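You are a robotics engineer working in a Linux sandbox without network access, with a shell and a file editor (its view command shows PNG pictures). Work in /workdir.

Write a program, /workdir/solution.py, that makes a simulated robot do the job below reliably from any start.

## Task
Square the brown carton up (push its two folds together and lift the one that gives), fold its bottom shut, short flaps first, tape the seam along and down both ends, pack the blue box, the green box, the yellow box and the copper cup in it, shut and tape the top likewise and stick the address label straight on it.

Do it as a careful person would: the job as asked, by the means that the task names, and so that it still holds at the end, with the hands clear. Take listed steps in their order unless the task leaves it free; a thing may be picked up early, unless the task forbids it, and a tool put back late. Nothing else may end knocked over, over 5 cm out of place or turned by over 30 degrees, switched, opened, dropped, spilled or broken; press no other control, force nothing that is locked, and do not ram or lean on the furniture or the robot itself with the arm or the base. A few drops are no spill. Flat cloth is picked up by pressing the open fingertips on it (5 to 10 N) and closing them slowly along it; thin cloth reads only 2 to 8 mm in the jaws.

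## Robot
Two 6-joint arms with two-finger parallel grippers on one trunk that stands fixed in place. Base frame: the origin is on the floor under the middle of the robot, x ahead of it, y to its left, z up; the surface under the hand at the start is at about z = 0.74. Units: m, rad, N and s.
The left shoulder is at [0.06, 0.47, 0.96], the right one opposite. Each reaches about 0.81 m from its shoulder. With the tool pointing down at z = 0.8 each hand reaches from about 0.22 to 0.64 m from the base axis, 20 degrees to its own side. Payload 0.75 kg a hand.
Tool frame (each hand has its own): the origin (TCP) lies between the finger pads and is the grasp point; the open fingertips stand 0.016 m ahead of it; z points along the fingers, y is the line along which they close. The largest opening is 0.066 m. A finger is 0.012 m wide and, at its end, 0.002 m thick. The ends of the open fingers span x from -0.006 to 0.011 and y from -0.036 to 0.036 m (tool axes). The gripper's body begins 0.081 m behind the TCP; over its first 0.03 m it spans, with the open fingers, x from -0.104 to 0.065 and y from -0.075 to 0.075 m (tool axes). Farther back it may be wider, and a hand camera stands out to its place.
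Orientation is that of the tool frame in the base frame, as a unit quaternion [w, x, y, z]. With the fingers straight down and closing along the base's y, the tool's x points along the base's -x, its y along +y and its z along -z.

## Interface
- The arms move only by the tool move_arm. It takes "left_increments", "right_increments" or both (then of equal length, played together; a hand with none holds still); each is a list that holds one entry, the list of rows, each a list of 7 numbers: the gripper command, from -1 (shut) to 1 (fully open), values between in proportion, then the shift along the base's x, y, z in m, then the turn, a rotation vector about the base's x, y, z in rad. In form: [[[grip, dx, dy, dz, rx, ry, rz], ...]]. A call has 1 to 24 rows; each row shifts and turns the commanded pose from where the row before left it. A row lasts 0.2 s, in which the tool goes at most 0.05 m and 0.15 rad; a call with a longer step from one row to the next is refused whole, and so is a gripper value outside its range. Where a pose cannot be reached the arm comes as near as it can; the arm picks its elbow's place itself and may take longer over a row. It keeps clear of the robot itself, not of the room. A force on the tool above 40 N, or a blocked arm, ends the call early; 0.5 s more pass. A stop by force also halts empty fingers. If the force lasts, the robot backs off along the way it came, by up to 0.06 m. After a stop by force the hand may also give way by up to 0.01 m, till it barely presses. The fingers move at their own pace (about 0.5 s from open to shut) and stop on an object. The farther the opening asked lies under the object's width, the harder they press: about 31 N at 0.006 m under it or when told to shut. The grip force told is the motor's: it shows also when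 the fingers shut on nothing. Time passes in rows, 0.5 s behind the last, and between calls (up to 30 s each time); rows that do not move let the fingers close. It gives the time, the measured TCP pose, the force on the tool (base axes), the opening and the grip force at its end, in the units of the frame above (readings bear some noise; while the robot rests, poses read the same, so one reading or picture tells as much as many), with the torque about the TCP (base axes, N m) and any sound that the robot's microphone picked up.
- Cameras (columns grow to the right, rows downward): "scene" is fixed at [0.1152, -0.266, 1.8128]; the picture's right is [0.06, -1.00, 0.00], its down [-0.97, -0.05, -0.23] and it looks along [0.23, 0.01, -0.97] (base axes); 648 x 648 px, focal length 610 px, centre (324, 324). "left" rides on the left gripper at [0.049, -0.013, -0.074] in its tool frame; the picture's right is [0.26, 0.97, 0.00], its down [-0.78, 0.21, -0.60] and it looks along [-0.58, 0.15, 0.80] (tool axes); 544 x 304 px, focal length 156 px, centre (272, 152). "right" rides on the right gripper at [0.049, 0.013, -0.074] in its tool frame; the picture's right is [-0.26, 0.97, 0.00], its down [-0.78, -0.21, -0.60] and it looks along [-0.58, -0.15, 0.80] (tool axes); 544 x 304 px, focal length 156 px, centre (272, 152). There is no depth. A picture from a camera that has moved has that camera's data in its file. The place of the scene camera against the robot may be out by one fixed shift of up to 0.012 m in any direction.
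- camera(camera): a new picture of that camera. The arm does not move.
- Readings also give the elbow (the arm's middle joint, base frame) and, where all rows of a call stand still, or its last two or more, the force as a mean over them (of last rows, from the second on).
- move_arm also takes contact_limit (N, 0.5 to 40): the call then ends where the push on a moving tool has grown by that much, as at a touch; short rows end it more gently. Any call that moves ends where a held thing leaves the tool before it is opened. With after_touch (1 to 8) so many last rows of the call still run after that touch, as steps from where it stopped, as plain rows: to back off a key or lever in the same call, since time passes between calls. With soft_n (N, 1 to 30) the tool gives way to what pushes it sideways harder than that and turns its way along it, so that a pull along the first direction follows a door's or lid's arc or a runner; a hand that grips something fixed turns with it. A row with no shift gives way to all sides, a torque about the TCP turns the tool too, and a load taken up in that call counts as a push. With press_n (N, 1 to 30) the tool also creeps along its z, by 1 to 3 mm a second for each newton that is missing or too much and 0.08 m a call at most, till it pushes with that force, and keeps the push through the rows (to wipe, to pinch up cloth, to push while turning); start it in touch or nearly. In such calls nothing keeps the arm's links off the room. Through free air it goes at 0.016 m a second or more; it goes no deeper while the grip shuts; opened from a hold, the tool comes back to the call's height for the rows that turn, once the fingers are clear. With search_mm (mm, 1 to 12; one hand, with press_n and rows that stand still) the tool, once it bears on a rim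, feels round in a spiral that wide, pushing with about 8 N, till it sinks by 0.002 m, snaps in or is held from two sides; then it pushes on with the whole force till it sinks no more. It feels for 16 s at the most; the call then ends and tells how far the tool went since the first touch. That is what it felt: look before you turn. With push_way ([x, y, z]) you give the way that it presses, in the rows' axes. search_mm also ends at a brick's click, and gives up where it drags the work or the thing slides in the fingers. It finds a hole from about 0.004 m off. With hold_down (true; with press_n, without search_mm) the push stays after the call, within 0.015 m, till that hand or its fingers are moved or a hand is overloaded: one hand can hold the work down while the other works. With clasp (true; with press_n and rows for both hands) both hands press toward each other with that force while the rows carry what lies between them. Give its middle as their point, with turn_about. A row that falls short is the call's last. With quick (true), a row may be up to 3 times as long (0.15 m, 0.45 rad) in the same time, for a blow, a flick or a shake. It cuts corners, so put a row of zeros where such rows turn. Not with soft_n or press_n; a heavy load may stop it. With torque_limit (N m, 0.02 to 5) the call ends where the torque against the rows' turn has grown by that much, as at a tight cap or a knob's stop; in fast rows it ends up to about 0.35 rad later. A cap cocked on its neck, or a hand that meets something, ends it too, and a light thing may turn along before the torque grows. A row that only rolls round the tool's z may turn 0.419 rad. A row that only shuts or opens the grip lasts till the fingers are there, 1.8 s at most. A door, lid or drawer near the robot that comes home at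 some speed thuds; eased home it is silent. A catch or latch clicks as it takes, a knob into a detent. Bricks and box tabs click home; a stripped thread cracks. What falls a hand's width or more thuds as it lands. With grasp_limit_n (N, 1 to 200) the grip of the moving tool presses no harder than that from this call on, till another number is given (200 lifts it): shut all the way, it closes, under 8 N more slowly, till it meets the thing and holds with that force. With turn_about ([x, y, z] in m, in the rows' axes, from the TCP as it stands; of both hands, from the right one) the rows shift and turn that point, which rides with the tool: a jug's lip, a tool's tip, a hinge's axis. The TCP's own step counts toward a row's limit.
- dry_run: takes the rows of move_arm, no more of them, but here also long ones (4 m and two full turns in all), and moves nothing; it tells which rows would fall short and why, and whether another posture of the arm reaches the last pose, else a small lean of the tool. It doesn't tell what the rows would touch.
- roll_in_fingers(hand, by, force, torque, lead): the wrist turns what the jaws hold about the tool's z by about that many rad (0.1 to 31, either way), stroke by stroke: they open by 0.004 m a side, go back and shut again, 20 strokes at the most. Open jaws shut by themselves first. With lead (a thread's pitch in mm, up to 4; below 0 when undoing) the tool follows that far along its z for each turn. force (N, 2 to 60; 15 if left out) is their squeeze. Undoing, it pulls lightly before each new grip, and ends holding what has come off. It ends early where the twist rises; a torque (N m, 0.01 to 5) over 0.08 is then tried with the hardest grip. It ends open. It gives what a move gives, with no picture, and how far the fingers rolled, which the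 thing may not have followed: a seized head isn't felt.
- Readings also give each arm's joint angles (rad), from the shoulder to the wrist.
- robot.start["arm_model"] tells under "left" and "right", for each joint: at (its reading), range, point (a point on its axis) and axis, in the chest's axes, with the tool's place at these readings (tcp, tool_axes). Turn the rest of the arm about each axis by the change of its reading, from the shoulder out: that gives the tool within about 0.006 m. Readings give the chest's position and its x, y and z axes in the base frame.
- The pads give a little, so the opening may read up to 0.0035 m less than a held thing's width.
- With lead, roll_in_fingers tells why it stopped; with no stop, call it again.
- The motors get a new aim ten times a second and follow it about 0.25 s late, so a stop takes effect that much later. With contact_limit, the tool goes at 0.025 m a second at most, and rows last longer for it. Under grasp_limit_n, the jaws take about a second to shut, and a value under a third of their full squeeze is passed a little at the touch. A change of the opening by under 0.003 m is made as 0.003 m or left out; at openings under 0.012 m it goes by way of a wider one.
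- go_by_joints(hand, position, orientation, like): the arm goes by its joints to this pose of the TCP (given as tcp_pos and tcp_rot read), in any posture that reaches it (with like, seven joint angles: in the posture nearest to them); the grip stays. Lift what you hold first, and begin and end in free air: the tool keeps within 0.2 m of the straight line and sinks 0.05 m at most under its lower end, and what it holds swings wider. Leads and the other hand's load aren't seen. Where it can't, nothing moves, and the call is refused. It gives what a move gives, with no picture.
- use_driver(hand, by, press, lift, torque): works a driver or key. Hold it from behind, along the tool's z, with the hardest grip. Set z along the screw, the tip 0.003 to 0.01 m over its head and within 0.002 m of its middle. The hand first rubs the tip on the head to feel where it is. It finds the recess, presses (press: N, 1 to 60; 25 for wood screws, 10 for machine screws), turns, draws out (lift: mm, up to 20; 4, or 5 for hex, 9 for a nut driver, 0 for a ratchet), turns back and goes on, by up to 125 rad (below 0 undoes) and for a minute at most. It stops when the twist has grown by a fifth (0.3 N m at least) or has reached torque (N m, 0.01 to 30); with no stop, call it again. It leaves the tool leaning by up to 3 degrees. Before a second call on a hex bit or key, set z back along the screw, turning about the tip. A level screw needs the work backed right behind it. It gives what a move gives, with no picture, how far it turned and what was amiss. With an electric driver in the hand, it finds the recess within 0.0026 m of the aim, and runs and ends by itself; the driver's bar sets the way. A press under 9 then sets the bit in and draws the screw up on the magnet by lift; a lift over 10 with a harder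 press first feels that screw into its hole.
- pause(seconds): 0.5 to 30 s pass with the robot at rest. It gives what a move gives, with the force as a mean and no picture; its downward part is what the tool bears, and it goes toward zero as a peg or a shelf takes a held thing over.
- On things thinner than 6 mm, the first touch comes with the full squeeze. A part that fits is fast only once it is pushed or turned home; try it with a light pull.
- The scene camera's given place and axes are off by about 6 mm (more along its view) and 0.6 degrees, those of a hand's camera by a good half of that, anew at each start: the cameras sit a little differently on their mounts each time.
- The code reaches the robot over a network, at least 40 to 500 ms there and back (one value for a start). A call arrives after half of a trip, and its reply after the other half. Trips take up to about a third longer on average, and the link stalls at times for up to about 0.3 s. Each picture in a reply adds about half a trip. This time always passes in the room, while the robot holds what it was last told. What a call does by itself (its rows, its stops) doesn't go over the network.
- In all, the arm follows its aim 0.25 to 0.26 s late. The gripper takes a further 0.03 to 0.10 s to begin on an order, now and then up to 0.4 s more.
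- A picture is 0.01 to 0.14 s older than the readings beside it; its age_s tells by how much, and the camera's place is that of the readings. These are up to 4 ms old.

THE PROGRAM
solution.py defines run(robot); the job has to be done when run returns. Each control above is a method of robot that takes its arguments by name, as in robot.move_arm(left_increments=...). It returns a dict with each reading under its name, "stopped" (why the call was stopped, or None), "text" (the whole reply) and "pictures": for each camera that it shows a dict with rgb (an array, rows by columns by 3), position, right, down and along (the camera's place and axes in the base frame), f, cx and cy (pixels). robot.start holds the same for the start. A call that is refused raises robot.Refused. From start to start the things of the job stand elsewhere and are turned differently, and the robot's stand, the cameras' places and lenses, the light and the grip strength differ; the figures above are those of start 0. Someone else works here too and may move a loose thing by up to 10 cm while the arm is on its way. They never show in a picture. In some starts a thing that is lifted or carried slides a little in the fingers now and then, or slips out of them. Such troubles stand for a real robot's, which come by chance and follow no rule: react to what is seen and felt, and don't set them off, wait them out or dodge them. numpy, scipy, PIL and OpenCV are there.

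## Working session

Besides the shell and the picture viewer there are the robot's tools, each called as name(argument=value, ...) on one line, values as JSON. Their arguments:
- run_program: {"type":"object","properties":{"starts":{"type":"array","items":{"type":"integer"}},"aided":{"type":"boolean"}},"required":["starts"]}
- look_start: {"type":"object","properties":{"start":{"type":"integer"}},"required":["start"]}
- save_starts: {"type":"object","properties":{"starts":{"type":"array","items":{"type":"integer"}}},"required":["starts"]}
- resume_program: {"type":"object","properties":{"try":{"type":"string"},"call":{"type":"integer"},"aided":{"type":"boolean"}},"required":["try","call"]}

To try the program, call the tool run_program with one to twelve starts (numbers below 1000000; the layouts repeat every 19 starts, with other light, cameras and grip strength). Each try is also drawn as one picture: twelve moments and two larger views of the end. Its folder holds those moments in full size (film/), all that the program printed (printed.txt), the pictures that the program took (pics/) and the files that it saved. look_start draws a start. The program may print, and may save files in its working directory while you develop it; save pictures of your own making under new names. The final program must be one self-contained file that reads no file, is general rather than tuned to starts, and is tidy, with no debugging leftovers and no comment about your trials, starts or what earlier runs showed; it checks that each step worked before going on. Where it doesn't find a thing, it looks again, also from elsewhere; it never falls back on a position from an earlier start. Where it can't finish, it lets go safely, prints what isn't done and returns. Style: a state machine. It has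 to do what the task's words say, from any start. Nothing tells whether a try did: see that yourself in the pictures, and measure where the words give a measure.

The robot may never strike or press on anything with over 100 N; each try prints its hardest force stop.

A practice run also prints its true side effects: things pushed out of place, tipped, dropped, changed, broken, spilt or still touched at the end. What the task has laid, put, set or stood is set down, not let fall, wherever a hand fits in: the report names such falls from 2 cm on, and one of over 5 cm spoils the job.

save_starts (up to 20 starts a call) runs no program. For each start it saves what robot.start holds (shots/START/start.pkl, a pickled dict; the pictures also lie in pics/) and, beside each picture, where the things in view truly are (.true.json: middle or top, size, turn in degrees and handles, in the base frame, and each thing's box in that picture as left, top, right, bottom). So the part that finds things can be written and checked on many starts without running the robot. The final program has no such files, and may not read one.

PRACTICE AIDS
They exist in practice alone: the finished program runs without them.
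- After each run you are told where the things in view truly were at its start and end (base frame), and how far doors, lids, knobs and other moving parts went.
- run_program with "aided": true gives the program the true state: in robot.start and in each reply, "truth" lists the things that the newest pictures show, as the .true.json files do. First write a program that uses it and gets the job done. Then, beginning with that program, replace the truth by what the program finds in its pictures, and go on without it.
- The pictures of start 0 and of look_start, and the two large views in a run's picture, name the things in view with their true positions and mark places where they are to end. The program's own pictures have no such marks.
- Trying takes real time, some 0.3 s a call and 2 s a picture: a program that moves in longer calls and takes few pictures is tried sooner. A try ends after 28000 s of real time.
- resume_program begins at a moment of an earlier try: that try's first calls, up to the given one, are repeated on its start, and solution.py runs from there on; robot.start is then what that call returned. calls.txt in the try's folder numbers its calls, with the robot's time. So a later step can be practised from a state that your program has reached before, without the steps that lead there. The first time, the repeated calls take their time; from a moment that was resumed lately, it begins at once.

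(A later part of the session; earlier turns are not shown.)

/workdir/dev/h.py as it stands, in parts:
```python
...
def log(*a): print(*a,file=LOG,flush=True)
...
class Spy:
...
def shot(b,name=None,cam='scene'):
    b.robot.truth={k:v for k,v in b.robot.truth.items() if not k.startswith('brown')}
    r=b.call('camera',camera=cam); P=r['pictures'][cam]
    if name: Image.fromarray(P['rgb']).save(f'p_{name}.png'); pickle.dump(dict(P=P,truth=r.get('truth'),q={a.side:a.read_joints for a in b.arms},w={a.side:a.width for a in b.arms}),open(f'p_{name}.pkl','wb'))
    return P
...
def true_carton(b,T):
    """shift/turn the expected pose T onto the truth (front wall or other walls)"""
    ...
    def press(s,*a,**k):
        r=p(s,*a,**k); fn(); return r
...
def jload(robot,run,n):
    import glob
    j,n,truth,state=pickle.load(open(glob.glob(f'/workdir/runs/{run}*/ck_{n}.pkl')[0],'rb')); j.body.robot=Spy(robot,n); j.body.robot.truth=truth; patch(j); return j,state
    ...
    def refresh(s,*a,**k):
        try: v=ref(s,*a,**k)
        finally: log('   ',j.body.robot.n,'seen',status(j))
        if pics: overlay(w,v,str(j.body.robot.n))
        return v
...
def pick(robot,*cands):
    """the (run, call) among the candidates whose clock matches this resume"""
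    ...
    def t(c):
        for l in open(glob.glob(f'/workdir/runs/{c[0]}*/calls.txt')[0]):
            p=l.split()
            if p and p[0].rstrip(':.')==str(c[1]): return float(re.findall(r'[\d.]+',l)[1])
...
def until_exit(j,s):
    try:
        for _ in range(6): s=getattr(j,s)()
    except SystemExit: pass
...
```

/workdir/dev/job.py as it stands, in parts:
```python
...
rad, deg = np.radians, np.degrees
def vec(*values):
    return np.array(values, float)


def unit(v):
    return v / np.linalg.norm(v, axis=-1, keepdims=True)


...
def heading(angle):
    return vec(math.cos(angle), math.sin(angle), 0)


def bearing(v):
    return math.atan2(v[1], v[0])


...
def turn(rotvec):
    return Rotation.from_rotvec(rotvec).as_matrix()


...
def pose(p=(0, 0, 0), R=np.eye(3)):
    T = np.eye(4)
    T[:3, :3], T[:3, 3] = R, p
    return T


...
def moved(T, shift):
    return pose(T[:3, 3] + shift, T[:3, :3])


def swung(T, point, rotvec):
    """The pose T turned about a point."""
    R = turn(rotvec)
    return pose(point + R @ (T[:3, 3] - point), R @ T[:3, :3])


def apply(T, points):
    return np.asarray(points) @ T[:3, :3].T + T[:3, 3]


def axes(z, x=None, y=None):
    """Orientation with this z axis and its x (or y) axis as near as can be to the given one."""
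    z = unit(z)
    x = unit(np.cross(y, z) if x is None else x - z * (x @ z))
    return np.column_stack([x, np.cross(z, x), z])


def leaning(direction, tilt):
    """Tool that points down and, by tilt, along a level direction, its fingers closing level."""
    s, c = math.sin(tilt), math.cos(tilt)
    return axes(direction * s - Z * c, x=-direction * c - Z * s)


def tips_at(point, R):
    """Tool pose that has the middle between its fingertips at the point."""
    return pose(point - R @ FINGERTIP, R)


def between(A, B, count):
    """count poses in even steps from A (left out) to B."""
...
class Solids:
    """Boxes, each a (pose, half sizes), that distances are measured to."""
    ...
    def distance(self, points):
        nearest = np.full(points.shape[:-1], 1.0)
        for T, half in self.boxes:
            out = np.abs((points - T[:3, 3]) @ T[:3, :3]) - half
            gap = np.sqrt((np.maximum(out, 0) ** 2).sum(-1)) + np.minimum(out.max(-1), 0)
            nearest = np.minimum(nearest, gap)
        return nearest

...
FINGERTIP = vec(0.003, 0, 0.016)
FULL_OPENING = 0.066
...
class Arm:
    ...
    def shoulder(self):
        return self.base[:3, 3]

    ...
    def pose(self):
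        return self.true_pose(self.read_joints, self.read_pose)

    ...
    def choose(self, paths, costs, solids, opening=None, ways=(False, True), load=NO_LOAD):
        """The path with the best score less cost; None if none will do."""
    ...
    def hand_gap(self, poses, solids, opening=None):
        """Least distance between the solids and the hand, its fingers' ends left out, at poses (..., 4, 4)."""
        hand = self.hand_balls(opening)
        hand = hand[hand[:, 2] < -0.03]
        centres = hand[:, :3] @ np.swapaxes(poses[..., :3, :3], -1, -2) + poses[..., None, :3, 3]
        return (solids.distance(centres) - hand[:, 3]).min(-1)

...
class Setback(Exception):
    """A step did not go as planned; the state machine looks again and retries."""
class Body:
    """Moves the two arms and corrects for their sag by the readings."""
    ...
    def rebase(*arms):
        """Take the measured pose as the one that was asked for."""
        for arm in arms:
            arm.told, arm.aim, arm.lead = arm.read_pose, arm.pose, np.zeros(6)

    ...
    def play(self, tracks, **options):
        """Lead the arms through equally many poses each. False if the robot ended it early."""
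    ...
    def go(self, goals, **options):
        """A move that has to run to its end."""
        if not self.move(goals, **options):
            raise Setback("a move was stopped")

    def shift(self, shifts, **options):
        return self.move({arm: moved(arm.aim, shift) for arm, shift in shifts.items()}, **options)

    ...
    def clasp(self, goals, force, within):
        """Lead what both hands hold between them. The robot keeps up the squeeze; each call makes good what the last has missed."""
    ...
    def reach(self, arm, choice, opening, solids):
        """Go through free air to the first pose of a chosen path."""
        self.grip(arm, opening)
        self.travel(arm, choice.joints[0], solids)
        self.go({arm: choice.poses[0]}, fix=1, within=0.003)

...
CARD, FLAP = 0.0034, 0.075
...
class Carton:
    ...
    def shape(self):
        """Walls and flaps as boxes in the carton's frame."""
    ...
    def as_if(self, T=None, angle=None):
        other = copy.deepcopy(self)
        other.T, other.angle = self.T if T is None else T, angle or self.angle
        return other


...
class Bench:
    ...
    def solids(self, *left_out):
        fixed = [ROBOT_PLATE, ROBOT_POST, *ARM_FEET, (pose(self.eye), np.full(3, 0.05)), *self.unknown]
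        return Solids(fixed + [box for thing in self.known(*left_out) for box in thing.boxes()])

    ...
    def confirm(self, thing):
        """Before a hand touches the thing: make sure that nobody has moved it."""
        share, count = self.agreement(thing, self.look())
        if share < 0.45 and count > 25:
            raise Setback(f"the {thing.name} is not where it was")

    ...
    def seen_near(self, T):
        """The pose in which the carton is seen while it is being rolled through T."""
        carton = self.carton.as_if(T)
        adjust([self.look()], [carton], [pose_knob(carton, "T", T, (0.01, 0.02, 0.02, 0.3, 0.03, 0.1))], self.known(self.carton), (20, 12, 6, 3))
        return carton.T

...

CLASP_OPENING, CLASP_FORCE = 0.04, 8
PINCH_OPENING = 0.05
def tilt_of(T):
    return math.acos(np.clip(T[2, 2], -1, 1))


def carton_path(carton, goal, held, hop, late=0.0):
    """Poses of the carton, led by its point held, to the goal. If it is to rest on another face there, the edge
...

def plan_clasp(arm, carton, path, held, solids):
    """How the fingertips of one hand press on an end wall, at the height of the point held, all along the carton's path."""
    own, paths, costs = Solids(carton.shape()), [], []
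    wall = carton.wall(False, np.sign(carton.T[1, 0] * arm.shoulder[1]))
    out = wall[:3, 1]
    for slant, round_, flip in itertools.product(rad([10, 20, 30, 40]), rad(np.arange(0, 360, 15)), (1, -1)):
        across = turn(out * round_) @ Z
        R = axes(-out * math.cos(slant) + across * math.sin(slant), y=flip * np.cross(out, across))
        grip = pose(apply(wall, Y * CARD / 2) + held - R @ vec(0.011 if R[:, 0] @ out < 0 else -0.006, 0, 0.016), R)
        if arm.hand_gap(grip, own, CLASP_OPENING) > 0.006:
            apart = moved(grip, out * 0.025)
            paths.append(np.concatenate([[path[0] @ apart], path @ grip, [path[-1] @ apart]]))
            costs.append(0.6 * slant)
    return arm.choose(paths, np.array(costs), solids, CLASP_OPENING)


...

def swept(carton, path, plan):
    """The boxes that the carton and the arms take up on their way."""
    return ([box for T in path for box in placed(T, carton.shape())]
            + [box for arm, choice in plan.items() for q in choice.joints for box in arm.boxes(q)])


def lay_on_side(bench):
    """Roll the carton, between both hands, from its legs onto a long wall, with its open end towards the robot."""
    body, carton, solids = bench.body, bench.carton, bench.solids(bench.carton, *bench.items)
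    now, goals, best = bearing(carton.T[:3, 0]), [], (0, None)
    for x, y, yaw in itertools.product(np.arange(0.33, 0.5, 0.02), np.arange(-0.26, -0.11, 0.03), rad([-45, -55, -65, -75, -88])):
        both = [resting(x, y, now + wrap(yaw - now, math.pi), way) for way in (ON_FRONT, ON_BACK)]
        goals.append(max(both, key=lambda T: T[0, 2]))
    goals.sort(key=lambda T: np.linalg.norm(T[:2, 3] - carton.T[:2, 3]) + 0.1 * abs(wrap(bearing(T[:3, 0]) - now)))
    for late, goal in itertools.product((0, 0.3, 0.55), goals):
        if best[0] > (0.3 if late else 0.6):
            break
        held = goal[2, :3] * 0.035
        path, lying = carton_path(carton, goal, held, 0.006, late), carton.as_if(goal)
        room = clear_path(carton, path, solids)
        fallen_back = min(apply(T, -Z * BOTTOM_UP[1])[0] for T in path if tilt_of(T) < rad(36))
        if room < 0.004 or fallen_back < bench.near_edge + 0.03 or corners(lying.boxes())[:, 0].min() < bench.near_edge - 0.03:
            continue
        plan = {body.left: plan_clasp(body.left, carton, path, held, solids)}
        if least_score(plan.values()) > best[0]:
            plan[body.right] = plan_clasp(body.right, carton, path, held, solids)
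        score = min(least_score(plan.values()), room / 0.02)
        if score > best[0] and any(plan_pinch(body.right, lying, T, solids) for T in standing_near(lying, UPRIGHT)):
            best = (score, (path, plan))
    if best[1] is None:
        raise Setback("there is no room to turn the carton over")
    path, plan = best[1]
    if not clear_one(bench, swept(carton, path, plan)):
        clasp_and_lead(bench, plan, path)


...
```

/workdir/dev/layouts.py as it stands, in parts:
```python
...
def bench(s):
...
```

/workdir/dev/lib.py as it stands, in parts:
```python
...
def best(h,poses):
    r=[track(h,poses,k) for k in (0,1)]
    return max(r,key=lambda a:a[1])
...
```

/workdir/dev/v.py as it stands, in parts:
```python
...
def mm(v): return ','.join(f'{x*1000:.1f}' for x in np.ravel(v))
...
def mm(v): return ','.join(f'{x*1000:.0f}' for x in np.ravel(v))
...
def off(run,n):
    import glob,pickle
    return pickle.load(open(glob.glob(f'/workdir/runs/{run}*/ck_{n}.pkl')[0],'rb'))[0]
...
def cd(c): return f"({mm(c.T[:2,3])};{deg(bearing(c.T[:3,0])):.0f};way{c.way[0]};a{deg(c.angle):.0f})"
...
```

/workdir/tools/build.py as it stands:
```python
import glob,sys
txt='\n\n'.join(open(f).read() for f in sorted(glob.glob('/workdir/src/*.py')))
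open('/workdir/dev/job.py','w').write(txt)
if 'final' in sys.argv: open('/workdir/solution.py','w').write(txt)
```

```bash
cd /workdir && python3 - <<'E'
import re
p='src/60_turning.py'; s=open(p).read()
i=s.index("def plan_clasp"); k=s.index("def swept")
s=s[:i]+'''def clasp_grips(arm, carton, held):
    """Tool poses in the carton's frame that press on an end wall in line with the point held, and their costs.
    The edge of one pad does the pressing, since only the pads grip; the other finger reaches past the wall's rim."""
    own, wall = Solids(carton.shape()), carton.wall(False, np.sign(carton.T[1, 0] * arm.shoulder[1]))
    out, spot = wall[:3, 1], apply(wall, Y * CARD / 2) + held
    grips, costs = [], []
    for round_, skew, slant, finger in itertools.product(rad(np.arange(0, 360, 15)), rad([22, 32, 42]), rad([-20, 0, 20]), (1, -1)):
        rim = turn(out * round_) @ Z
        R = axes(-out * math.cos(skew) - rim * math.sin(skew), y=finger * (out * math.sin(skew) - rim * math.cos(skew))) @ turn(Y * slant)
        pad = FINGERTIP + vec(-0.006 * np.sign(round(R[:, 0] @ out, 3)), finger * FULL_OPENING / 2, 0)
        grips.append(pose(spot - R @ pad, R))
        past = [apply(swung(grips[-1], spot, out * lag), pad * vec(1, -1, 1)) for lag in rad([-15, 15])]
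        costs.append(0.3 * abs(slant) + 0.3 * abs(skew - rad(32)) if own.distance(np.array(past)).min() > 0.016 else np.inf)
    free = (arm.hand_gap(np.array(grips), own, FULL_OPENING) > 0.008) & np.isfinite(costs)
    return np.array(grips)[free], np.array(costs)[free], out


def plan_clasp(arm, grips, path, solids):
    """How one hand keeps to one of its clasp grips all along the carton's path."""
    grips, costs, out = grips
    apart = pose(out * 0.045)
    return arm.choose(np.concatenate([[path[0] @ apart], path, [path[-1] @ apart]])[None] @ grips[:, None], costs, solids, FULL_OPENING)


def clasp_and_lead(bench, plan, path):
    body, carton = bench.body, bench.carton

    def outwards(arm, T):
        return T[:3, 0] * np.sign(T[1, 0] * arm.shoulder[1])

    for arm, choice in plan.items():
        body.reach(arm, choice, FULL_OPENING, bench.solids())
    bench.confirm(carton)
    for gap, pace in ((0.015, 0.015), (0.003, 0.005)):
        body.go({arm: moved(choice.poses[1], gap * outwards(arm, path[0])) for arm, choice in plan.items()}, pace=pace, fix=2, within=0.002)
    carton.last_move, T = (path[0], path[-1]), path[0]
    try:
        body.play({arm: np.tile(arm.aim, (8, 1, 1)) for arm in plan}, press_n=CLASP_FORCE, clasp=True)
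        body.clasp({arm: choice.poses[2] for arm, choice in plan.items()}, CLASP_FORCE, 0.0025)
        for i, T in enumerate(path[2:], 3):
            for half in (0, 1):
                body.clasp({arm: between(*choice.poses[i - 1:i + 1], 2)[half] for arm, choice in plan.items()}, CLASP_FORCE, 0.005)
            if rad(20) < tilt_of(T) < rad(60) and tilt_of(bench.seen_near(T)) < tilt_of(T) - rad(17):
                raise Setback("the carton has slipped between the hands")
        carton.T = path[-1]
    finally:
        body.rebase(*plan)
        body.shift({arm: outwards(arm, T) * 0.045 for arm in plan}, pace=0.005)
    body.go({arm: choice.poses[-1] for arm, choice in plan.items()}, pace=0.01, fix=2, within=0.004)


'''+s[k:]
s=s.replace('CLASP_OPENING, CLASP_FORCE = 0.04, 8','CLASP_FORCE = 8')
s=s.replace('''    for late, goal in itertools.product((0, 0.3, 0.55), goals):
        if best[0] > (0.3 if late else 0.6):
            break
        held = goal[2, :3] * 0.035
        path, lying = carton_path(carton, goal, held, 0.006, late), carton.as_if(goal)
''','''    held = goals[0][2, :3] * 0.045 + carton.T[2, :3] * 0.022
    grips = {arm: clasp_grips(arm, carton, held) for arm in body.arms}
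    for late, goal in itertools.product((0, 0.3, 0.55), goals):
        if best[0] > (0.3 if late else 0.6):
            break
        path, lying = carton_path(carton, goal, held, 0.008, late), carton.as_if(goal)
''')
s=s.replace("plan_clasp(body.left, carton, path, held, solids)","plan_clasp(body.left, grips[body.left], path, solids)").replace("plan_clasp(body.right, carton, path, held, solids)","plan_clasp(body.right, grips[body.right], path, solids)")
open(p,'w').write(s)
E
grep -n "CLASP_OPENING" src/*.py; python3 tools/build.py; cat > /tmp/t1.py <<'E'
from v import *
import job as J
def fake(bench,plan,path):
    F=np.linalg.inv(path[0]); print('  goal',cd(bench.carton.as_if(path[-1])),len(path),*[f"{a.side[0]} {c.score:.2f} z{mm(.1*(F@c.poses[1])[:3,2])} y{mm(.1*(F@c.poses[1])[:3,1])}" for a,c in plan.items()])
J.clasp_and_lead=fake; J.clear_one=lambda *a:False
for r,n in (('145_start82',698),('145_start82',756),('145_start80',729),('145_start87',1189),('145_start84',625),('145_start92',706),('145_start77',666)):
    j=off(r,n); t=time.time(); print(r,cd(j.bench.carton),mm([j.bench.near_edge]))
    try: lay_on_side(j.bench)
    except Setback as e: print(e)
    print('  %.1f s'%(time.time()-t))
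E
tools/py /tmp/t1.py
```

```text
145_start82 (357,-180;-41;way0;a87) 192
  goal (450,-110;-65;way-90;a87) 11 l 0.62 z94,28,-19 y-34,82,-46 r 1.00 z-82,57,-0 y-57,-82,0
  6.2 s
145_start82 (357,-180;-41;way0;a87) 192
  goal (450,-110;-65;way-90;a87) 11 l 0.62 z94,28,-19 y-34,82,-46 r 1.00 z-82,57,-0 y-57,-82,0
  6.2 s
145_start80 (364,-210;-38;way0;a87) 188
  goal (390,-200;-45;way-90;a87) 12 l 0.88 z92,-14,-36 y39,22,90 r 0.48 z-91,41,10 y-42,-88,-24
  7.9 s
145_start87 (362,-204;-40;way0;a89) 196
  goal (390,-200;-45;way-90;a89) 12 l 0.84 z92,-12,-36 y38,23,90 r 0.42 z-84,55,-0 y-55,-84,0
  9.1 s
145_start84 (359,-206;-39;way0;a87) 196
  goal (450,-170;-55;way-90;a87) 11 l 0.68 z92,-14,-36 y38,22,90 r 0.34 z-91,40,10 y-41,-88,-24
  8.8 s
145_start92 (384,-228;-39;way0;a88) 280
  goal (430,-230;-55;way-90;a88) 12 l 0.39 z92,-13,-36 y38,23,90 r 0.80 z-83,56,0 y56,83,0
  9.4 s
145_start77 (353,-195;-40;way0;a87) 236
  goal (470,-140;-65;way-90;a87) 12 l 0.42 z92,-14,-36 y39,22,90 r 0.89 z-82,57,0 y57,82,0
  9.4 s
```

```bash
cd /workdir && cat >> dev/h.py <<'E'
def clasp_slip(j):
    """after each clasp step: where each pad is on the true end wall (across, up; from the first), nominal and true tilt"""
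    b=j.body; cl=Body.clasp; lead=J.clasp_and_lead; out=[]
    def led(bench,plan,path):
        own=Solids(bench.carton.shape()); pads={}
        for a,c in plan.items():
            G=np.linalg.inv(path[0])@c.poses[1]; pads[a]=min([FINGERTIP+Y*s*.033 for s in(1,-1)],key=lambda p:own.distance(apply(G,p)[None])[0])
        def clasp(s,goals,*a):
            n=s.robot.n
            try: cl(s,goals,*a)
            finally:
                T=s.robot.truth; P={k:vec(*T['brown carton'+k]['centre']) for k in('',' left wall',' right wall')}; o=[]
                mid=(P[' left wall']+P[' right wall'])/2; ex=unit(P[' left wall']-P[' right wall']); ey=P['']-mid; ey=unit(ey-ex*(ey@ex)); R=np.array([ex,ey,np.cross(ex,ey)])
                G=goals[b.left]@np.linalg.inv(np.linalg.inv(path[0])@plan[b.left].poses[1])
                out.append('%d:%.0f/%d '%(s.robot.n-n,deg(tilt_of(G)),abs(T['brown carton']['tilt']-90))+' '.join(mm((R@(apply(x.pose,pads[x])-mid))[1:]) for x in b.arms)+' F%.0f'%max(np.linalg.norm(x.force) for x in b.arms))
        Body.clasp=clasp
        try: lead(bench,plan,path); log('OK')
        except Setback as e: log('SETBACK',e)
        log(' | '.join(out[::2])); shot(b,'after'); log('goal',mm(path[-1][:3,3]),'end',mm(true_carton(b,path[-1].copy())[:3,3]))
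        raise SystemExit
    J.clasp_and_lead=led
E
cat > solution.py <<'E'
import sys; sys.path.insert(0,'/workdir/dev')
from h import *
def run(robot):
    j,s=jload(robot,*pick(robot,('145_start82',698),('145_start80',729),('145_start87',1189),('145_start77',666))); clasp_slip(j); until_exit(j,s)
E
```

```text
(no output)
```

resume_program(try="145_start82", call=698, aided=true)

```text
start 82: the program ran to its end; ended at 1232 s after 56 calls; force stops 0; side effects: none; picture: runs/156_start82/film.png
truly, at the start (base frame, m): blue box middle [0.508, 0.161, 0.756], turned -2.0 degrees; brown carton inside top [0.359, -0.08, 0.818], turned -85.0 degrees; green box middle [0.279, 0.096, 0.754], turned -139.0 degrees; yellow box middle [0.394, 0.172, 0.752], turned 152.0 degrees; copper cup middle [0.222, 0.193, 0.761], turned -90.0 degrees; address label middle [0.4, 0.306, 0.815], turned -93.0 degrees; brown carton back wall middle [0.416, -0.225, 0.751], turned to 178.0 degrees (shut 90.0, open 0.0); brown carton left wall middle [0.401, -0.041, 0.748], turned to 2.0 degrees (shut 90.0, open 0.0); brown carton front bottom flap middle [0.315, -0.084, 0.742], turned to 0.0 degrees (shut 90.0, open 0.0); brown carton back bottom flap middle [0.328, -0.233, 0.751], turned to 0.0 degrees (shut 90.0, open 0.0); brown carton left bottom flap middle [0.316, -0.048, 0.748], turned to 0.0 degrees (shut 90.0, open 0.0); brown carton front top flap middle [0.492, -0.069, 0.742], turned to 0.0 degrees (shut 90.0, open 0.0); brown carton back top flap middle [0.505, -0.218, 0.751], turned to 0.0 degrees (shut 90.0, open 0.0); brown carton left top flap middle [0.486, -0.034, 0.748], turned to 0.0 degrees (shut 90.0, open 0.0); label feeder middle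 [0.426, 0.305, 0.777], turned -93.0 degrees; red tape gun middle [0.375, -0.423, 0.769], turned 1.0 degrees
truly, at the end (base frame, m): brown carton middle [0.441, -0.111, 0.895], turned -64.0 degrees; blue box middle [0.508, 0.161, 0.756], turned -2.0 degrees; green box middle [0.558, 0.277, 0.754], turned -180.0 degrees; yellow box middle [0.293, 0.278, 0.752], turned -1.0 degrees; copper cup middle [0.222, 0.193, 0.761], turned -90.0 degrees; address label middle [0.4, 0.306, 0.815], turned -93.0 degrees; brown carton left wall middle [0.394, -0.013, 0.818], turned to 87.4 degrees (shut 90.0, open 0.0); brown carton right wall middle [0.491, -0.214, 0.818], turned to 87.4 degrees (shut 90.0, open 0.0); brown carton right top flap middle [0.414, -0.251, 0.819], turned to -0.0 degrees (shut 90.0, open 0.0); brown carton front bottom flap middle [0.486, -0.089, 0.857], turned to 90.0 degrees (shut 90.0, open 0.0); brown carton left top flap middle [0.317, -0.049, 0.818], turned to 0.0 degrees (shut 90.0, open 0.0); brown carton back bottom flap middle [0.489, -0.094, 0.78], turned to 89.9 degrees (shut 90.0, open 0.0); brown carton front top flap middle [0.361, -0.149, 0.896], turned to -0.8 degrees (shut 90.0, open 0.0); brown carton back top flap middle [0.364, -0.155, 0.743], turned to 1.3 degrees (shut 90.0, open 0.0); leaflet middle [0.725, -0.08, 0.873], turned -82.0 degrees; red tape gun middle [0.382, -0.44, 0.769], turned -9.0 degrees
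truly, parts that move: brown carton back wall turns from 90 (shut) to 0 (open) degrees: 178 at the start, 92.5 to 178 on the way, 92.5 at the end; brown carton left wall turns from 90 (shut) to 0 (open) degrees: 2 at the start, 2 to 87.5 on the way, 87.4 at the end; brown carton front bottom flap turns from 90 (shut) to 0 (open) degrees: 0 at the start, 0 to 90.2 on the way, 90 at the end; brown carton back bottom flap turns from 90 (shut) to 0 (open) degrees: 0 at the start, 0 to 90.3 on the way, 89.9 at the end; brown carton left bottom flap turns from 90 (shut) to 0 (open) degrees: 0 at the start, 0 to 90 on the way, 89.7 at the end; brown carton front top flap turns from 90 (shut) to 0 (open) degrees: 0 at the start, -0.9 to 0.6 on the way, -0.8 at the end; brown carton back top flap turns from 90 (shut) to 0 (open) degrees: 0 at the start, 0 to 1.3 on the way, 1.3 at the end; brown carton left top flap turns from 90 (shut) to 0 (open) degrees: 0 at the start, 0 to 0 on the way, 0 at the end
```

```bash
cd /workdir && cut -c1-600 runs/156*/log.txt
```

```text
OK
7:0/0 46,23 45,24 F17 | 1:10/8 46,22 45,24 F16 | 1:20/19 46,23 44,24 F22 | 1:30/29 46,23 45,25 F21 | 1:40/40 45,23 43,26 F18 | 1:52/60 45,25 45,27 F18 | 1:65/63 41,29 46,28 F20 | 1:77/76 41,30 47,27 F21 | 1:90/89 41,30 47,28 F22 | 1:90/89 41,29 47,29 F21
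goal 450,-110,818 end 442,-113,818
```

```bash
cd /workdir; cat src/58_squaring.py; grep -n "^def slide" -B22 -A40 src/55_items.py
```

```text
# ---------------------------------------------------------------- squaring

# Angles of the walls: they gape enough for a finger; the fold has been cracked; the fence must go; they stay square after.
GAPING, CRACKED, FENCE_UNTIL, OVERBENT = 11, 54, 85, 135
LIFT_ANGLES = (2, 6, 10, 14, 18, 24, 32, 42, 54, 66, 76, 85, 95, 105, 115, 125, 135)
FENCE_GAP, CRACKING_FORCE = 0.005, 13
# While the walls rise the hands take the carton to the right by the shift, so that it has room to lean over to the left.
SHIFT_FROM = 42
Squaring = namedtuple("Squaring", "place frame shift fence lifter")


def table_frame(carton):
    """For the carton on its front wall: the frame on the table under the left fold, with x towards the right fold."""
    return planar(*apply(carton.T, X * -INNER_LENGTH / 2)[:2], bearing(carton.T[:3, 0]))


def angles_between(low, high):
    return [angle for angle in LIFT_ANGLES if low < angle <= high]


def shifted(T, shift, angle):
    return moved(T, shift * np.interp(angle, (SHIFT_FROM, FENCE_UNTIL), (0, 1)))


def lifter_pose(frame, angle, flip, overdrive=0.0, astride=True):
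    """The open right hand at the right fold, at an angle (degrees) of the walls. It is either astride the fold,
    with one finger beside the wall and the other just over the top, or has a fingertip in the crease."""
    tilt, below = (22, 0.015) if astride else (15, 0.0005)
    R = leaning(-X, rad(tilt)) @ turn(Z * flip * math.pi / 2)
    fold = vec(INNER_LENGTH + INNER_WIDTH * math.cos(rad(angle)), 0, CARD + INNER_WIDTH * math.sin(rad(angle)))
    outwards = np.interp(angle, (2, 90), (0, CARD)) - below * math.tan(rad(min(tilt, 90 - angle)))
    tip = fold + vec(outwards - overdrive, 0, -below)
    return frame @ tips_at(tip + R[:, 1] * np.sign(R[2, 1]) * FULL_OPENING / 2, R)


def plan_fence(arm, carton, frame, shift, solids):
    """How the shut left hand stands on the table as a stop for the left fold: first with the edge of its fingertips
    as high as the crease, so that a push opens the fold, then leaning back out of the wall's way. For the shift it
    climbs up the wall, since fingertips that are pushed along the table jam."""
    paths, costs = [], []
    risen = Solids(carton.as_if(angle=rad(FENCE_UNTIL)).boxes())
    for skew, tilt in itertools.product(rad([0, -15, 15, -30, 30, -45, 45]), rad([45, 52, 58])):
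        first, last = (frame @ tips_at(X * -FENCE_GAP + Z * 0.01 * math.sin(lean) - R @ X * -0.0055, R)
                       for lean in (tilt if deg(carton.angle) > GAPING else rad(20), tilt) for R in [leaning(heading(skew), lean)])
        if arm.hand_gap(last, risen, 0) > 0.008:
            along = frame[:3, 0]
            aloft = moved(last, Z * 0.012 + along * 0.011)
            paths.append([moved(first, Z * 0.05), first, last, aloft, moved(aloft, shift), moved(aloft, shift - along * 0.04),
                          moved(last, shift + Z * 0.06 - last[:3, 2] * 0.015 - along * 0.05)])
            costs.append(0.4 * abs(skew) + 0.3 * tilt)
    return arm.choose(paths, np.array(costs), solids, 0)


def plan_lifter(arm, carton, frame, shift, solids):
    start, paths = deg(carton.angle), []
    for flip in (1, -1):
        behind = lifter_pose(frame, start, flip, -0.01, start > GAPING)
        paths.append([moved(behind, Z * 0.06), behind]
                     + [shifted(lifter_pose(frame, angle, flip), shift, angle) for angle in angles_between(max(start, GAPING), OVERBENT)])
    return arm.choose(paths, 0, solids, FULL_OPENING)


def plan_squaring(body, carton, solids, least):
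    """How the hands raise the walls, with no fence if these stand high enough; None if no plan scores the least."""
    needs_fence = carton.angle < rad(62)
    shifts = [flat(carton.T[:3, 0]) * far for far in ((0, 0.02, 0.04, 0.06, 0.08) if carton.angle < rad(SHIFT_FROM) else [0])]
    gaps = [min(solids.gap(carton.as_if(moved(carton.T, shift), rad(OVERBENT)).boxes()), 0.017) for shift in shifts]
    shift = shifts[np.argmax(np.round(gaps, 3))]
    rising = [box for angle in (14, 24, 42) if rad(angle) > carton.angle for box in carton.as_if(angle=rad(angle)).boxes()]
    if max(gaps) < 0.011 + 0.02 * min(least, 0) or rising and solids.gap(rising) < 0.006:
        return None
    for aside in (0, -0.035):
        frame = table_frame(carton) @ pose(Y * aside)
        lifter = plan_lifter(body.right, carton, frame, shift, solids)
        fence = plan_fence(body.left, carton, frame, shift, solids) if lifter and needs_fence else None
        if lifter and lifter.score > least + 0.25 and (not needs_fence or fence and fence.score > least - 3 * abs(aside)):
            return Squaring(carton.T, frame, shift, fence, lifter)
    return None


def squaring_place(bench, solids):
    """The plan for the nearest pose of the carton in which it can be squared with ease, or else at all; or None."""
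    body, carton = bench.body, bench.carton
    places = [resting(x, y, yaw, ON_FRONT) for x, y, yaw in itertools.product(
        np.arange(max(0.325, bench.near_edge + 0.09), 0.5, 0.015), np.arange(-0.26, 0.02, 0.01), rad(np.arange(-110, -69, 5)))]
    here = corners(carton.boxes())
    places.sort(key=lambda T: np.abs(apply(T @ np.linalg.inv(carton.T), here) - here).mean())
    places = [T for T in places if solids.gap(carton.as_if(T).boxes()) > 0.004]
    for least, margin, step in (0.2, 0.012, 3), (0.1, 0.005, 1), (-0.1, 0.005, 1):
        def plan_at(T):
            return plan_squaring(body, carton.as_if(T, FLAT), solids, least)

        plan = plan_squaring(body, carton, solids, least - 0.1) or next((
            plan_at(T) for T in places[::step] if all(plan_at(moved(T, Y * off)) for off in (0, margin, -margin))
            and clear_path(carton, slide_path(carton, T), solids) > margin / 3), None)
        if plan:
            return plan
    return None


def squaring_room(bench, plan):
    """The boxes that the carton, on its way and when it rises, and the left arm take up."""
    carton = bench.carton
    return ([box for T in slide_path(carton, plan.place) for box in carton.as_if(T).boxes()]
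            + carton.as_if(moved(plan.place, plan.shift), rad(OVERBENT)).boxes()
            + [box for q in (plan.fence.joints[1:5] if plan.fence else []) for box in bench.body.left.boxes(q)])


def crack_open(bench, frame, flip, fence):
    """Push the folds together with a fingertip in the crease, lift it and let it sink back; the tube then gapes.
    Any higher, the crease would close on the fingertip."""
    body, arm, start, along = bench.body, bench.body.right, deg(bench.carton.angle), frame[:3, 0]
    for overdrive in (-0.013, -0.006, 0.002):
        body.go({arm: lifter_pose(frame, start, flip, overdrive, False)}, pace=0.003, fix=2, within=0.0007, loose=along)
    body.press(arm, -along, CRACKING_FORCE, wait=6)
    for angle in np.repeat(angles_between(start, 14), 2):
        body.press(arm, -along, CRACKING_FORCE, [lifter_pose(frame, angle, flip, 0, False)], wait=0)
    given_way = (lifter_pose(frame, 14, flip, 0, False) - arm.aim)[:3, 3] @ along
    for angle in angles_between(14, CRACKED):
        overdrive = given_way - np.interp(angle, (14, 24, 42), (0, 0.005, 0.018))
        body.go({arm: lifter_pose(frame, angle, flip, overdrive, False)}, pace=0.008, fix=1, within=0.002, loose=along)
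    body.go({body.left: moved(fence.poses[2], Z * -0.005)}, spin=0.06)
    for angle, overdrive in (42, 0), (30, -0.003), (20, -0.008), (18, -0.025):
        body.go({arm: lifter_pose(frame, angle, flip, overdrive, False)}, pace=0.01, fix=1, within=0.003)
    bench.carton.angle = rad(16)
    bench.glance()
    if deg(bench.carton.angle) < GAPING:
        raise Setback("the folds do not give")


def raise_walls(bench, plan):
    """Push the folds together, lift the right one and bend the walls past square for a while."""
    body, carton = bench.body, bench.carton
    left, right = body.arms
    _, frame, shift, fence, lifter = plan
    along, flip = frame[:3, 0], (1, -1)[lifter.index]
    if fence:
        body.reach(left, fence, 0, bench.solids())
        body.go({left: moved(fence.poses[1], Z * 0.004)}, pace=0.01, fix=2)
        body.go({left: moved(fence.poses[1], Z * -0.003)}, pace=0.003, fix=1, loose=Z)
    body.reach(right, lifter, FULL_OPENING, bench.solids())
    bench.confirm(carton)
    body.go({right: moved(lifter.poses[1], Z * 0.004)}, pace=0.01, fix=2)
    if fence:
        frame, carton.T = moved(frame, -along * FENCE_GAP), moved(carton.T, -along * FENCE_GAP)
    if deg(carton.angle) <= GAPING:
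        crack_open(bench, frame, flip, fence)
    start = deg(carton.angle)
    body.go({right: lifter_pose(frame, start, flip, -0.012)}, pace=0.01, fix=2, within=0.002)
    for angle in [start] + angles_between(start, FENCE_UNTIL):
        # The hand sinks till its upper finger is on the top, which keeps the carton from tipping over the fence.
        overdrive, sunk = (np.interp(angle, (24, 50), span) for span in ((0.01, 0.004), (0, 0.009)))
        lifted = shifted(lifter_pose(frame, angle, flip, overdrive) @ pose(Z * sunk), shift, angle)
        if angle > SHIFT_FROM and shift.any():
            body.go({left: fence.poses[3]}, pace=0.005, fix=4, within=0.004, loose=along)
            for A, B in zip(between(right.aim, lifted, 3), between(*fence.poses[3:5], 3)):
                body.go({right: A, left: B}, pace=0.008, fix=1, within=0.003, loose=along)
            body.go({left: left.aim}, fix=1, within=0.002)
        body.go({right: lifted}, pace=0.008, fix=1, within=0.002, loose=along)
    frame, carton.T, carton.angle = moved(frame, shift), moved(carton.T, shift), max(carton.angle, rad(FENCE_UNTIL))
    body.press(right, -Z, 14, wait=10, hold_down=True)
    if fence:
        body.go({left: list(fence.poses[5:])}, pace=0.01)
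        bench.park(left)
    body.press(right, -Z, 12, wait=4, hold_down=True)
    if right.tip[2] < apply(lifter_pose(frame, deg(carton.angle), flip), FINGERTIP)[2] - 0.019:
        raise Setback("the carton has slipped from under the hand")
    arc = angles_between(deg(carton.angle), OVERBENT)
    body.press(right, -Z, 10, [lifter_pose(frame, angle, flip, 0.004) for angle in arc], wait=1, pace=0.004, hold_down=True)
    body.call("pause", seconds=20)
    for angle in arc[-2::-1] + [FENCE_UNTIL]:
        body.go({right: lifter_pose(frame, angle, flip, -0.004)}, pace=0.012, fix=1, within=0.003)
    body.go({right: [moved(right.aim, along * 0.02 + Z * height) for height in (0.006, 0.065)]}, fix=1, within=0.005)
137-        deliver(bench, arm, choice)
138-
139-
140-def transfer(bench, item, goals):
141-    """Carry the item to one of the goals, or else nearer to where both arms can get at it; False if it cannot be moved."""
142-    def from_handover(T):
143-        return np.linalg.norm(flat(T[:3, 3] - HANDOVER))
144-
145-    nearer = (T for T in free_places(bench, item, HANDOVER) if from_handover(T) < from_handover(item.T) - 0.03)
146-    plan = plan_transfer(bench, item, goals) or plan_transfer(bench, item, nearer)
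147-    if plan:
148-        arm, grip, choice = plan
149-        take(bench, arm, item, grip, choice.joints[0, 4] < 0)
150-        deliver(bench, arm, choice)
151-    return bool(plan)
152-
153-
154-def store_one(bench, items, zone):
155-    """Move one of the items to the side, out of the zone; False if none of them can be moved."""
156-    return any(transfer(bench, item, free_places(bench, item, STORE, zone)) for item in sorted(items, key=lambda item: -item.T[1, 3]))
157-
158-
159:def slide_path(thing, goal):
160-    return [thing.T, *between(thing.T, goal, steps(thing.T, goal, 0.03, 0.15))]
161-
162-
163:def slide(bench, arm, thing, goal, opening=FULL_OPENING):
164-    """Press the open fingertips on the thing's upper side and draw it to the goal; False if the arm cannot."""
165-    body, paths, costs = bench.body, [], []
166-    for azimuth, tilt in itertools.product(rad(np.arange(0, 360, 15)), rad([0, 20, 40, 55])):
167-        R = leaning(heading(azimuth), tilt)
168-        grip = np.linalg.inv(thing.T) @ tips_at(apply(thing.T, thing.top) + Z * 0.006 * math.sin(tilt), R)
169-        if thing is bench.carton or abs(grip[1, 1]) * opening / 2 < thing.half[1] - 0.007:
170-            path = [T @ grip for T in slide_path(thing, goal)]
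171-            paths.append([moved(path[0], Z * 0.05), *path, moved(path[-1], Z * 0.05)])
172-            costs.append(0.3 * tilt)
173-    choice = arm.choose(paths, np.array(costs), bench.solids(thing), opening) if paths else None
174-    if choice is None:
175-        return False
176-    bench.park(body.other(arm))
177-    body.reach(arm, choice, opening, bench.solids())
178-    bench.confirm(thing)
179-    body.go({arm: moved(choice.poses[1], Z * 0.003)}, pace=0.01, fix=2, within=0.0015)
180-    body.press(arm, -Z, 9, choice.poses[2:-1], pace=0.008)
181-    for _ in range(2):
182-        body.press(arm, -Z, 9, [choice.poses[-2]], wait=1, pace=0.008)
183-    thing.T = goal
184-    body.go({arm: moved(arm.aim, Z * (choice.poses[-1] - arm.aim)[2, 3])}, fix=1, within=0.005)
185-    return True
186-
187-
188-def within_reach(bench, item):
189-    """Whether a hand could take the item, were the other loose things out of its way."""
190-    solids, (grips, costs) = bench.solids(bench.carton, *bench.items), any_grips(item)
191-    return item.round or any(arm.choose(descents(item.T @ grips), costs, solids, open_for(item)) for arm in bench.body.arms)
192-
193-
194-def draw_nearer(bench, item):
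195-    """Slide a box that cannot be gripped to where it can; False if there is no such way."""
196-    solids, (grips, costs) = bench.solids(item), any_grips(item)
197-    for far, way, spin in itertools.product((0.03, 0.06, 0.09), rad([180, 210, 150, 240, 120]), rad([0, -30, 30, -60, 60])):
198-        goal = moved(item.T @ pose(R=turn(Z * spin)), heading(way) * far)
199-        if solids.gap([(T, item.half) for T in slide_path(item, goal)[1:]]) > 0.006:
200-            for arm in bench.body.arms:
201-                choice = arm.choose(descents(goal @ grips), costs, solids, open_for(item))
202-                if choice and choice.score > 0.6 and slide(bench, arm, item, goal, 0.045):
203-                    return True
```

```bash
cd /workdir && for s in 80 82 83 85 87; do echo == $s; awk '/fold_short/{exit} /seen|  > |SETBACK/{print}' runs/145_start$s/log.txt | sed -e 's/ r90//; s/s0,0,0,0 l0,0,0,0 //; s/ \[.*\]//; s/err cart//; s/^ *//; s/seen C//' | grep -v "take" | uniq -f1 | cut -c1-60 | tr '\n' '|'; echo; done
```

```text
== 80
99 (326,-165) y-85 a3/178 (-3,0;-0)|128 (326,-165) y-85 a2/178 (-3,0;-0)|SETBACK 135 the blue box is not where it was|145 (326,-165) y-85 a3/2 (-3,0;-0)|174 (325,-165) y-85 a3/2 (-4,0;-0)|> 203 slide right carton|221 (323,-118) y-85 a3/2 (-4,1;-0)|> 248 raise_walls|SETBACK 308 a move was stopped|323 (388,-132) y-99 a13/14 (-3,1;0)|> 323 raise_walls|381 (392,-120) y-98 a92/93 s0,0,0,0 l0,-1,-0,0 (-4,1;-0)|
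== 82
89 (406,-76) y-85 a2/178 (2,0;-0)|> 148 slide right carton|167 (346,-84) y-90 a3/178 (1,-0;1)|> 167 raise_walls|SETBACK 214 the folds do not give|229 (349,-80) y-91 a3/2 (2,-0;1)|> 229 raise_walls|SETBACK 279 the folds do not give|294 (353,-79) y-93 a3/2 (1,0;-0)|> 294 raise_walls|380 (362,-65) y-95 a93/93 s0,0,0,0 l0,-0,-0,0 (2,0;1)|
== 83
99 (377,-192) y-99 a2/2 (-1,-4;-1)|> 99 slide right carton|115 (357,-224) y-81 a2/2 (-21,-36;17)|SETBACK 129 a move was stopped|139 (357,-224) y-81 a2/2 err labe(1,-4;-1)|203 (357,-224) y-81 a2/2 (-1,-4;-0)|> 203 raise_walls|SETBACK 269 a move was stopped|285 (360,-192) y-84 a3/3 (-1,-4;-1)|> 285 slide right carton|301 (352,-227) y-80 a3/2 (-1,-4;-1)|> 301 raise_walls|SETBACK 370 a move was stopped|386 (359,-226) y-88 a13/13 (-1,-4;-1)|> 386 slide right carton|402 (362,-224) y-87 a3/3 (-1,-4;-0)|> 402 slide right carton|418 (361,-221) y-85 a3/2 (-1,-4;-1)|> 418 slide right carton|434 (359,-221) y-85 a2/2 (-2,-4;-1)|> 434 slide right carton|450 (359,-219) y-83 a2/2 (-2,-3;-1)|> 450 slide right carton|466 (357,-221) y-82 a2/2 (-1,-4;-0)|> 466 raise_walls|SETBACK 532 a move was stopped|548 (390,-215) y-98 a11/11 (-1,-4;-1)|> 548 slide right carton|564 (380,-219) y-95 a3/3 (-1,-4;-1)|> 564 slide right carton|580 (377,-219) y-91 a2/2 (-1,-4;-0)|> 580 slide right carton|596 (374,-219) y-91 a2/2 (-1,-4;-1)|> 596 slide right carton|612 (368,-219) y-87 a2/2 (-1,-4;-0)|> 612 slide right carton|628 (365,-220) y-86 a2/2 (-1,-4;-0)|> 628 slide right carton|644 (363,-220) y-85 a2/2 (-2,-4;-1)|> 644 slide right carton|660 (357,-220) y-82 a2/2 (-2,-4;-0)|> 660 raise_walls|SETBACK 727 a move was stopped|
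== 85
94 (335,-104) y-105 a2/2 (2,-2;0)|> 148 slide right carton|166 (356,-112) y-101 a3/2 (1,-2;0)|> 166 raise_walls|254 (350,-87) y-10 a-22/93 (-15,12;90)|279 (350,-88) y-10 a-22/93 (-15,11;90)|> 279 slide right carton|SETBACK 279 the carton cannot be drawn to its place|283 (350,-88) y-10 a-22/[] err labe(2,-1;0)|> 283 slide right carton|SETBACK 283 the carton cannot be drawn to its place|287 (350,-88) y-10 a-22/[] err labe(2,-1;0)|> 287 slide right carton|SETBACK 287 the carton cannot be drawn to its place|291 (350,-88) y-10 a-22/[] err labe(2,-1;0)|> 291 slide right carton|SETBACK 291 the carton cannot be drawn to its place|295 (350,-87) y-10 a-22/[] err labe(2,-1;0)|> 295 slide right carton|SETBACK 295 the carton cannot be drawn to its place|
== 87
90 (335,-84) y-60 a3/2 (6,7;0)|> 153 slide right carton|171 (339,-90) y-60 a3/2 (6,6;0)|> 171 slide right carton|189 (343,-101) y-61 a3/2 (6,6;0)|> 189 slide right carton|207 (343,-108) y-62 a3/2 (7,7;0)|> 207 slide right carton|225 (365,-106) y-65 a3/2 (6,7;0)|> 225 slide right carton|244 (351,-116) y-69 a3/2 (6,6;0)|> 244 slide right carton|263 (365,-102) y-73 a3/2 (6,6;0)|> 263 raise_walls|SETBACK 331 a move was stopped|346 (448,-92) y-84 a17/16 s0,0,0,0 l2,1,2,1 (6,7;-0)|> 372 slide right carton|390 (443,-89) y-86 a5/4 s0,0,0,0 l2,1,2,1 (7,7;0)|> 390 slide right carton|408 (431,-94) y-87 a3/2 s0,0,0,0 l2,1,2,1 (6,7;1)|> 408 slide right carton|427 (428,-105) y-89 a3/2 s0,0,0,0 l2,1,2,1 (6,7;0)|> 427 slide right carton|445 (442,-100) y-93 a3/2 s0,0,0,0 l2,1,2,1 (7,7;1)|> 445 raise_walls|SETBACK 518 a move was stopped|535 (448,-85) y-97 a19/18 s0,0,0,0 l2,1,2,1 (6,7;0)|> 535 raise_walls|SETBACK 570 a move was stopped|585 (453,-58) y-96 a17/16 s0,0,0,0 l2,1,2,1 (6,7;1)|> 585 slide right carton|603 (456,-74) y-97 a4/3 s0,0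,0,0 l2,1,2,1 (6,7;0)|> 603 raise_walls|SETBACK 675 a move was stopped|692 (454,-60) y-95 a18/17 s0,0,0,0 l2,1,2,1 (6,8;0)|> 692 slide right carton|711 (456,-60) y-94 a7/6 s0,0,0,0 l2,1,2,1 (6,8;1)|> 711 slide right carton|729 (457,-92) y-95 a3/3 s0,0,0,0 l2,1,2,1 (6,7;1)|> 729 raise_walls|868 (460,-106) y-93 a93/93 s0,0,0,0 l-2,1,-1,1 (6,8;1)|
```

```bash
cd /workdir && ls runs/145_start80/ck_* | sed 's/.*ck_//; s/.pkl//' | sort -n | head -14 | tr '\n' ' '; cat > solution.py <<'E'
import sys; sys.path.insert(0,'/workdir/dev')
from h import *
def run(robot):
    j,s=jload(robot,'145_start80',217); b=j.body; w=j.bench; a=b.right; w.refresh(); C=w.carton
    P=apply(C.T,C.top); log('top',mm(P))
    def at(skew,tilt,dx=0,spin=0,z=0):
        R=leaning(heading(rad(45)),rad(tilt)); T=tips_at(P+Z*(z+0.006*math.sin(rad(tilt))+.033*abs(math.sin(rad(skew)))),R@turn(X*rad(skew)))
        return swung(moved(T,heading(rad(45))*dx),P,Z*rad(spin))
    b.reach(a,a.choose([[at(0,20,z=.05),at(0,20)]],0,w.solids(C),.066),.066,w.solids())
    def c(): t=b.robot.truth['brown carton back wall' if 'brown carton back wall' in b.robot.truth else 'brown carton']; return vec(*t['centre'])
    def yaw(): T=b.robot.truth; return deg(bearing(vec(*T['brown carton back top flap']['centre'])-vec(*T['brown carton back bottom flap']['centre'])))
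    def sk(): return '%.1f'%deg(math.asin(a.pose[2,1]))
    for force,tilt,skews,opt in ((9,20,(-8,-4,0,4,8),{}),(20,20,(-8,-4,4,8),{}),(15,20,(-8,8),dict(soft_n=1)),(9,40,(-4,0,4),{})):
        out=[]
        for k,skew in enumerate(skews):
            d=0.02*(1,-1)[k%2]; b.go({a:at(skew,tilt,z=.02)},fix=1); b.go({a:at(skew,tilt,z=.004)},pace=.01,fix=2); s0=sk()
            b.press(a,-Z,force,wait=10 if opt else 4,**opt); s1=sk(); c0,p0=c(),a.tip
            b.press(a,-Z,force,[moved(a.aim,heading(rad(45))*d*1.4)],wait=0,pace=.008)
            out.append(f"{skew}: {s0}>{s1}>{sk()} hand {1e3*(a.tip-p0)@heading(rad(45)):.0f} c {1e3*(c()-c0)@heading(rad(45)):.0f}"); b.shift({a:Z*.025})
        log(force,tilt,opt,' | '.join(out))
E
```

```text
0 sb135 sb308 sb824 sb841 98 124 141 170 199 217 244 317 378 
```

resume_program(try="145_start80", call=217, aided=true)

```text
start 80: the program crashed; ended at 337 s after 5 calls; force stops 0; side effects: none; picture: runs/157_start80/film.png
truly, at the start (base frame, m): brown carton middle [0.329, -0.165, 0.742], turned -85.0 degrees; blue box middle [0.546, -0.085, 0.756], turned -82.0 degrees; brown carton inside top [0.285, -0.169, 0.818], turned -85.0 degrees; green box middle [0.438, 0.057, 0.754], turned 76.0 degrees; yellow box middle [0.325, 0.272, 0.752], turned 68.0 degrees; copper cup middle [0.283, 0.028, 0.761], turned -85.0 degrees; address label middle [0.563, 0.154, 0.815], turned -69.0 degrees; brown carton back top flap middle [0.43, -0.307, 0.751], turned to 0.0 degrees (shut 90.0, open 0.0); brown carton back wall middle [0.342, -0.315, 0.751], turned to 178.0 degrees (shut 90.0, open 0.0); brown carton front top flap middle [0.418, -0.158, 0.742], turned to 0.0 degrees (shut 90.0, open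 0.0); brown carton back bottom flap middle [0.253, -0.322, 0.751], turned to 0.0 degrees (shut 90.0, open 0.0); brown carton left top flap middle [0.411, -0.123, 0.748], turned to 0.0 degrees (shut 90.0, open 0.0); brown carton left wall middle [0.326, -0.13, 0.748], turned to 2.0 degrees (shut 90.0, open 0.0); red tape gun middle [0.419, -0.48, 0.769], turned 0.0 degrees; brown carton front bottom flap middle [0.241, -0.173, 0.742], turned to 0.0 degrees (shut 90.0, open 0.0); brown carton left bottom flap middle [0.242, -0.137, 0.748], turned to 0.0 degrees (shut 90.0, open 0.0)
truly, at the end (base frame, m): brown carton middle [0.327, -0.119, 0.742], turned -85.0 degrees; blue box middle [0.346, 0.182, 0.756], turned 179.0 degrees; brown carton inside top [0.282, -0.123, 0.818], turned -85.0 degrees; green box middle [0.438, 0.057, 0.754], turned 76.0 degrees; yellow box middle [0.325, 0.272, 0.752], turned 68.0 degrees; copper cup middle [0.417, 0.276, 0.761], turned -100.0 degrees; address label middle [0.563, 0.154, 0.815], turned -69.0 degrees; red tape gun middle [0.419, -0.48, 0.769], turned 0.0 degrees
truly, parts that move: brown carton back top flap turns from 90 (shut) to 0 (open) degrees: 0 at the start, 0 to 0 on the way, 0 at the end; brown carton back wall turns from 90 (shut) to 0 (open) degrees: 178 at the start, 178 to 178 on the way, 178 at the end; brown carton front top flap turns from 90 (shut) to 0 (open) degrees: 0 at the start, 0 to 0 on the way, 0 at the end; brown carton back bottom flap turns from 90 (shut) to 0 (open) degrees: 0 at the start, 0 to 0 on the way, 0 at the end; brown carton left top flap turns from 90 (shut) to 0 (open) degrees: 0 at the start, 0 to 0 on the way, 0 at the end; brown carton left wall turns from 90 (shut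) to 0 (open) degrees: 2 at the start, 2 to 2 on the way, 2 at the end; brown carton front bottom flap turns from 90 (shut) to 0 (open) degrees: 0 at the start, 0 to 0.1 on the way, 0.1 at the end; brown carton left bottom flap turns from 90 (shut) to 0 (open) degrees: 0 at the start, 0 to 0 on the way, 0 at the end
Traceback (most recent call last):
  File "solution.py", line 9, in run
    b.reach(a,a.choose([[at(0,20,z=.05),at(0,20)]],0,w.solids(C),.066),.066,w.solids())
    ~~~~~~~^^^^^^^^^^^^^^^^^^^^^^^^^^^^^^^^^^^^^^^^^^^^^^^^^^^^^^^^^^^^^^^^^^^^^^^^^^^^
  File "/workdir/dev/job.py", line 525, in reach
    self.travel(arm, choice.joints[0], solids)
                     ^^^^^^^^^^^^^
AttributeError: 'NoneType' object has no attribute 'joints'
```

```bash
cd /workdir && cut -c1-400 runs/157*/log.txt
```

```text
top 330,-198,753
```

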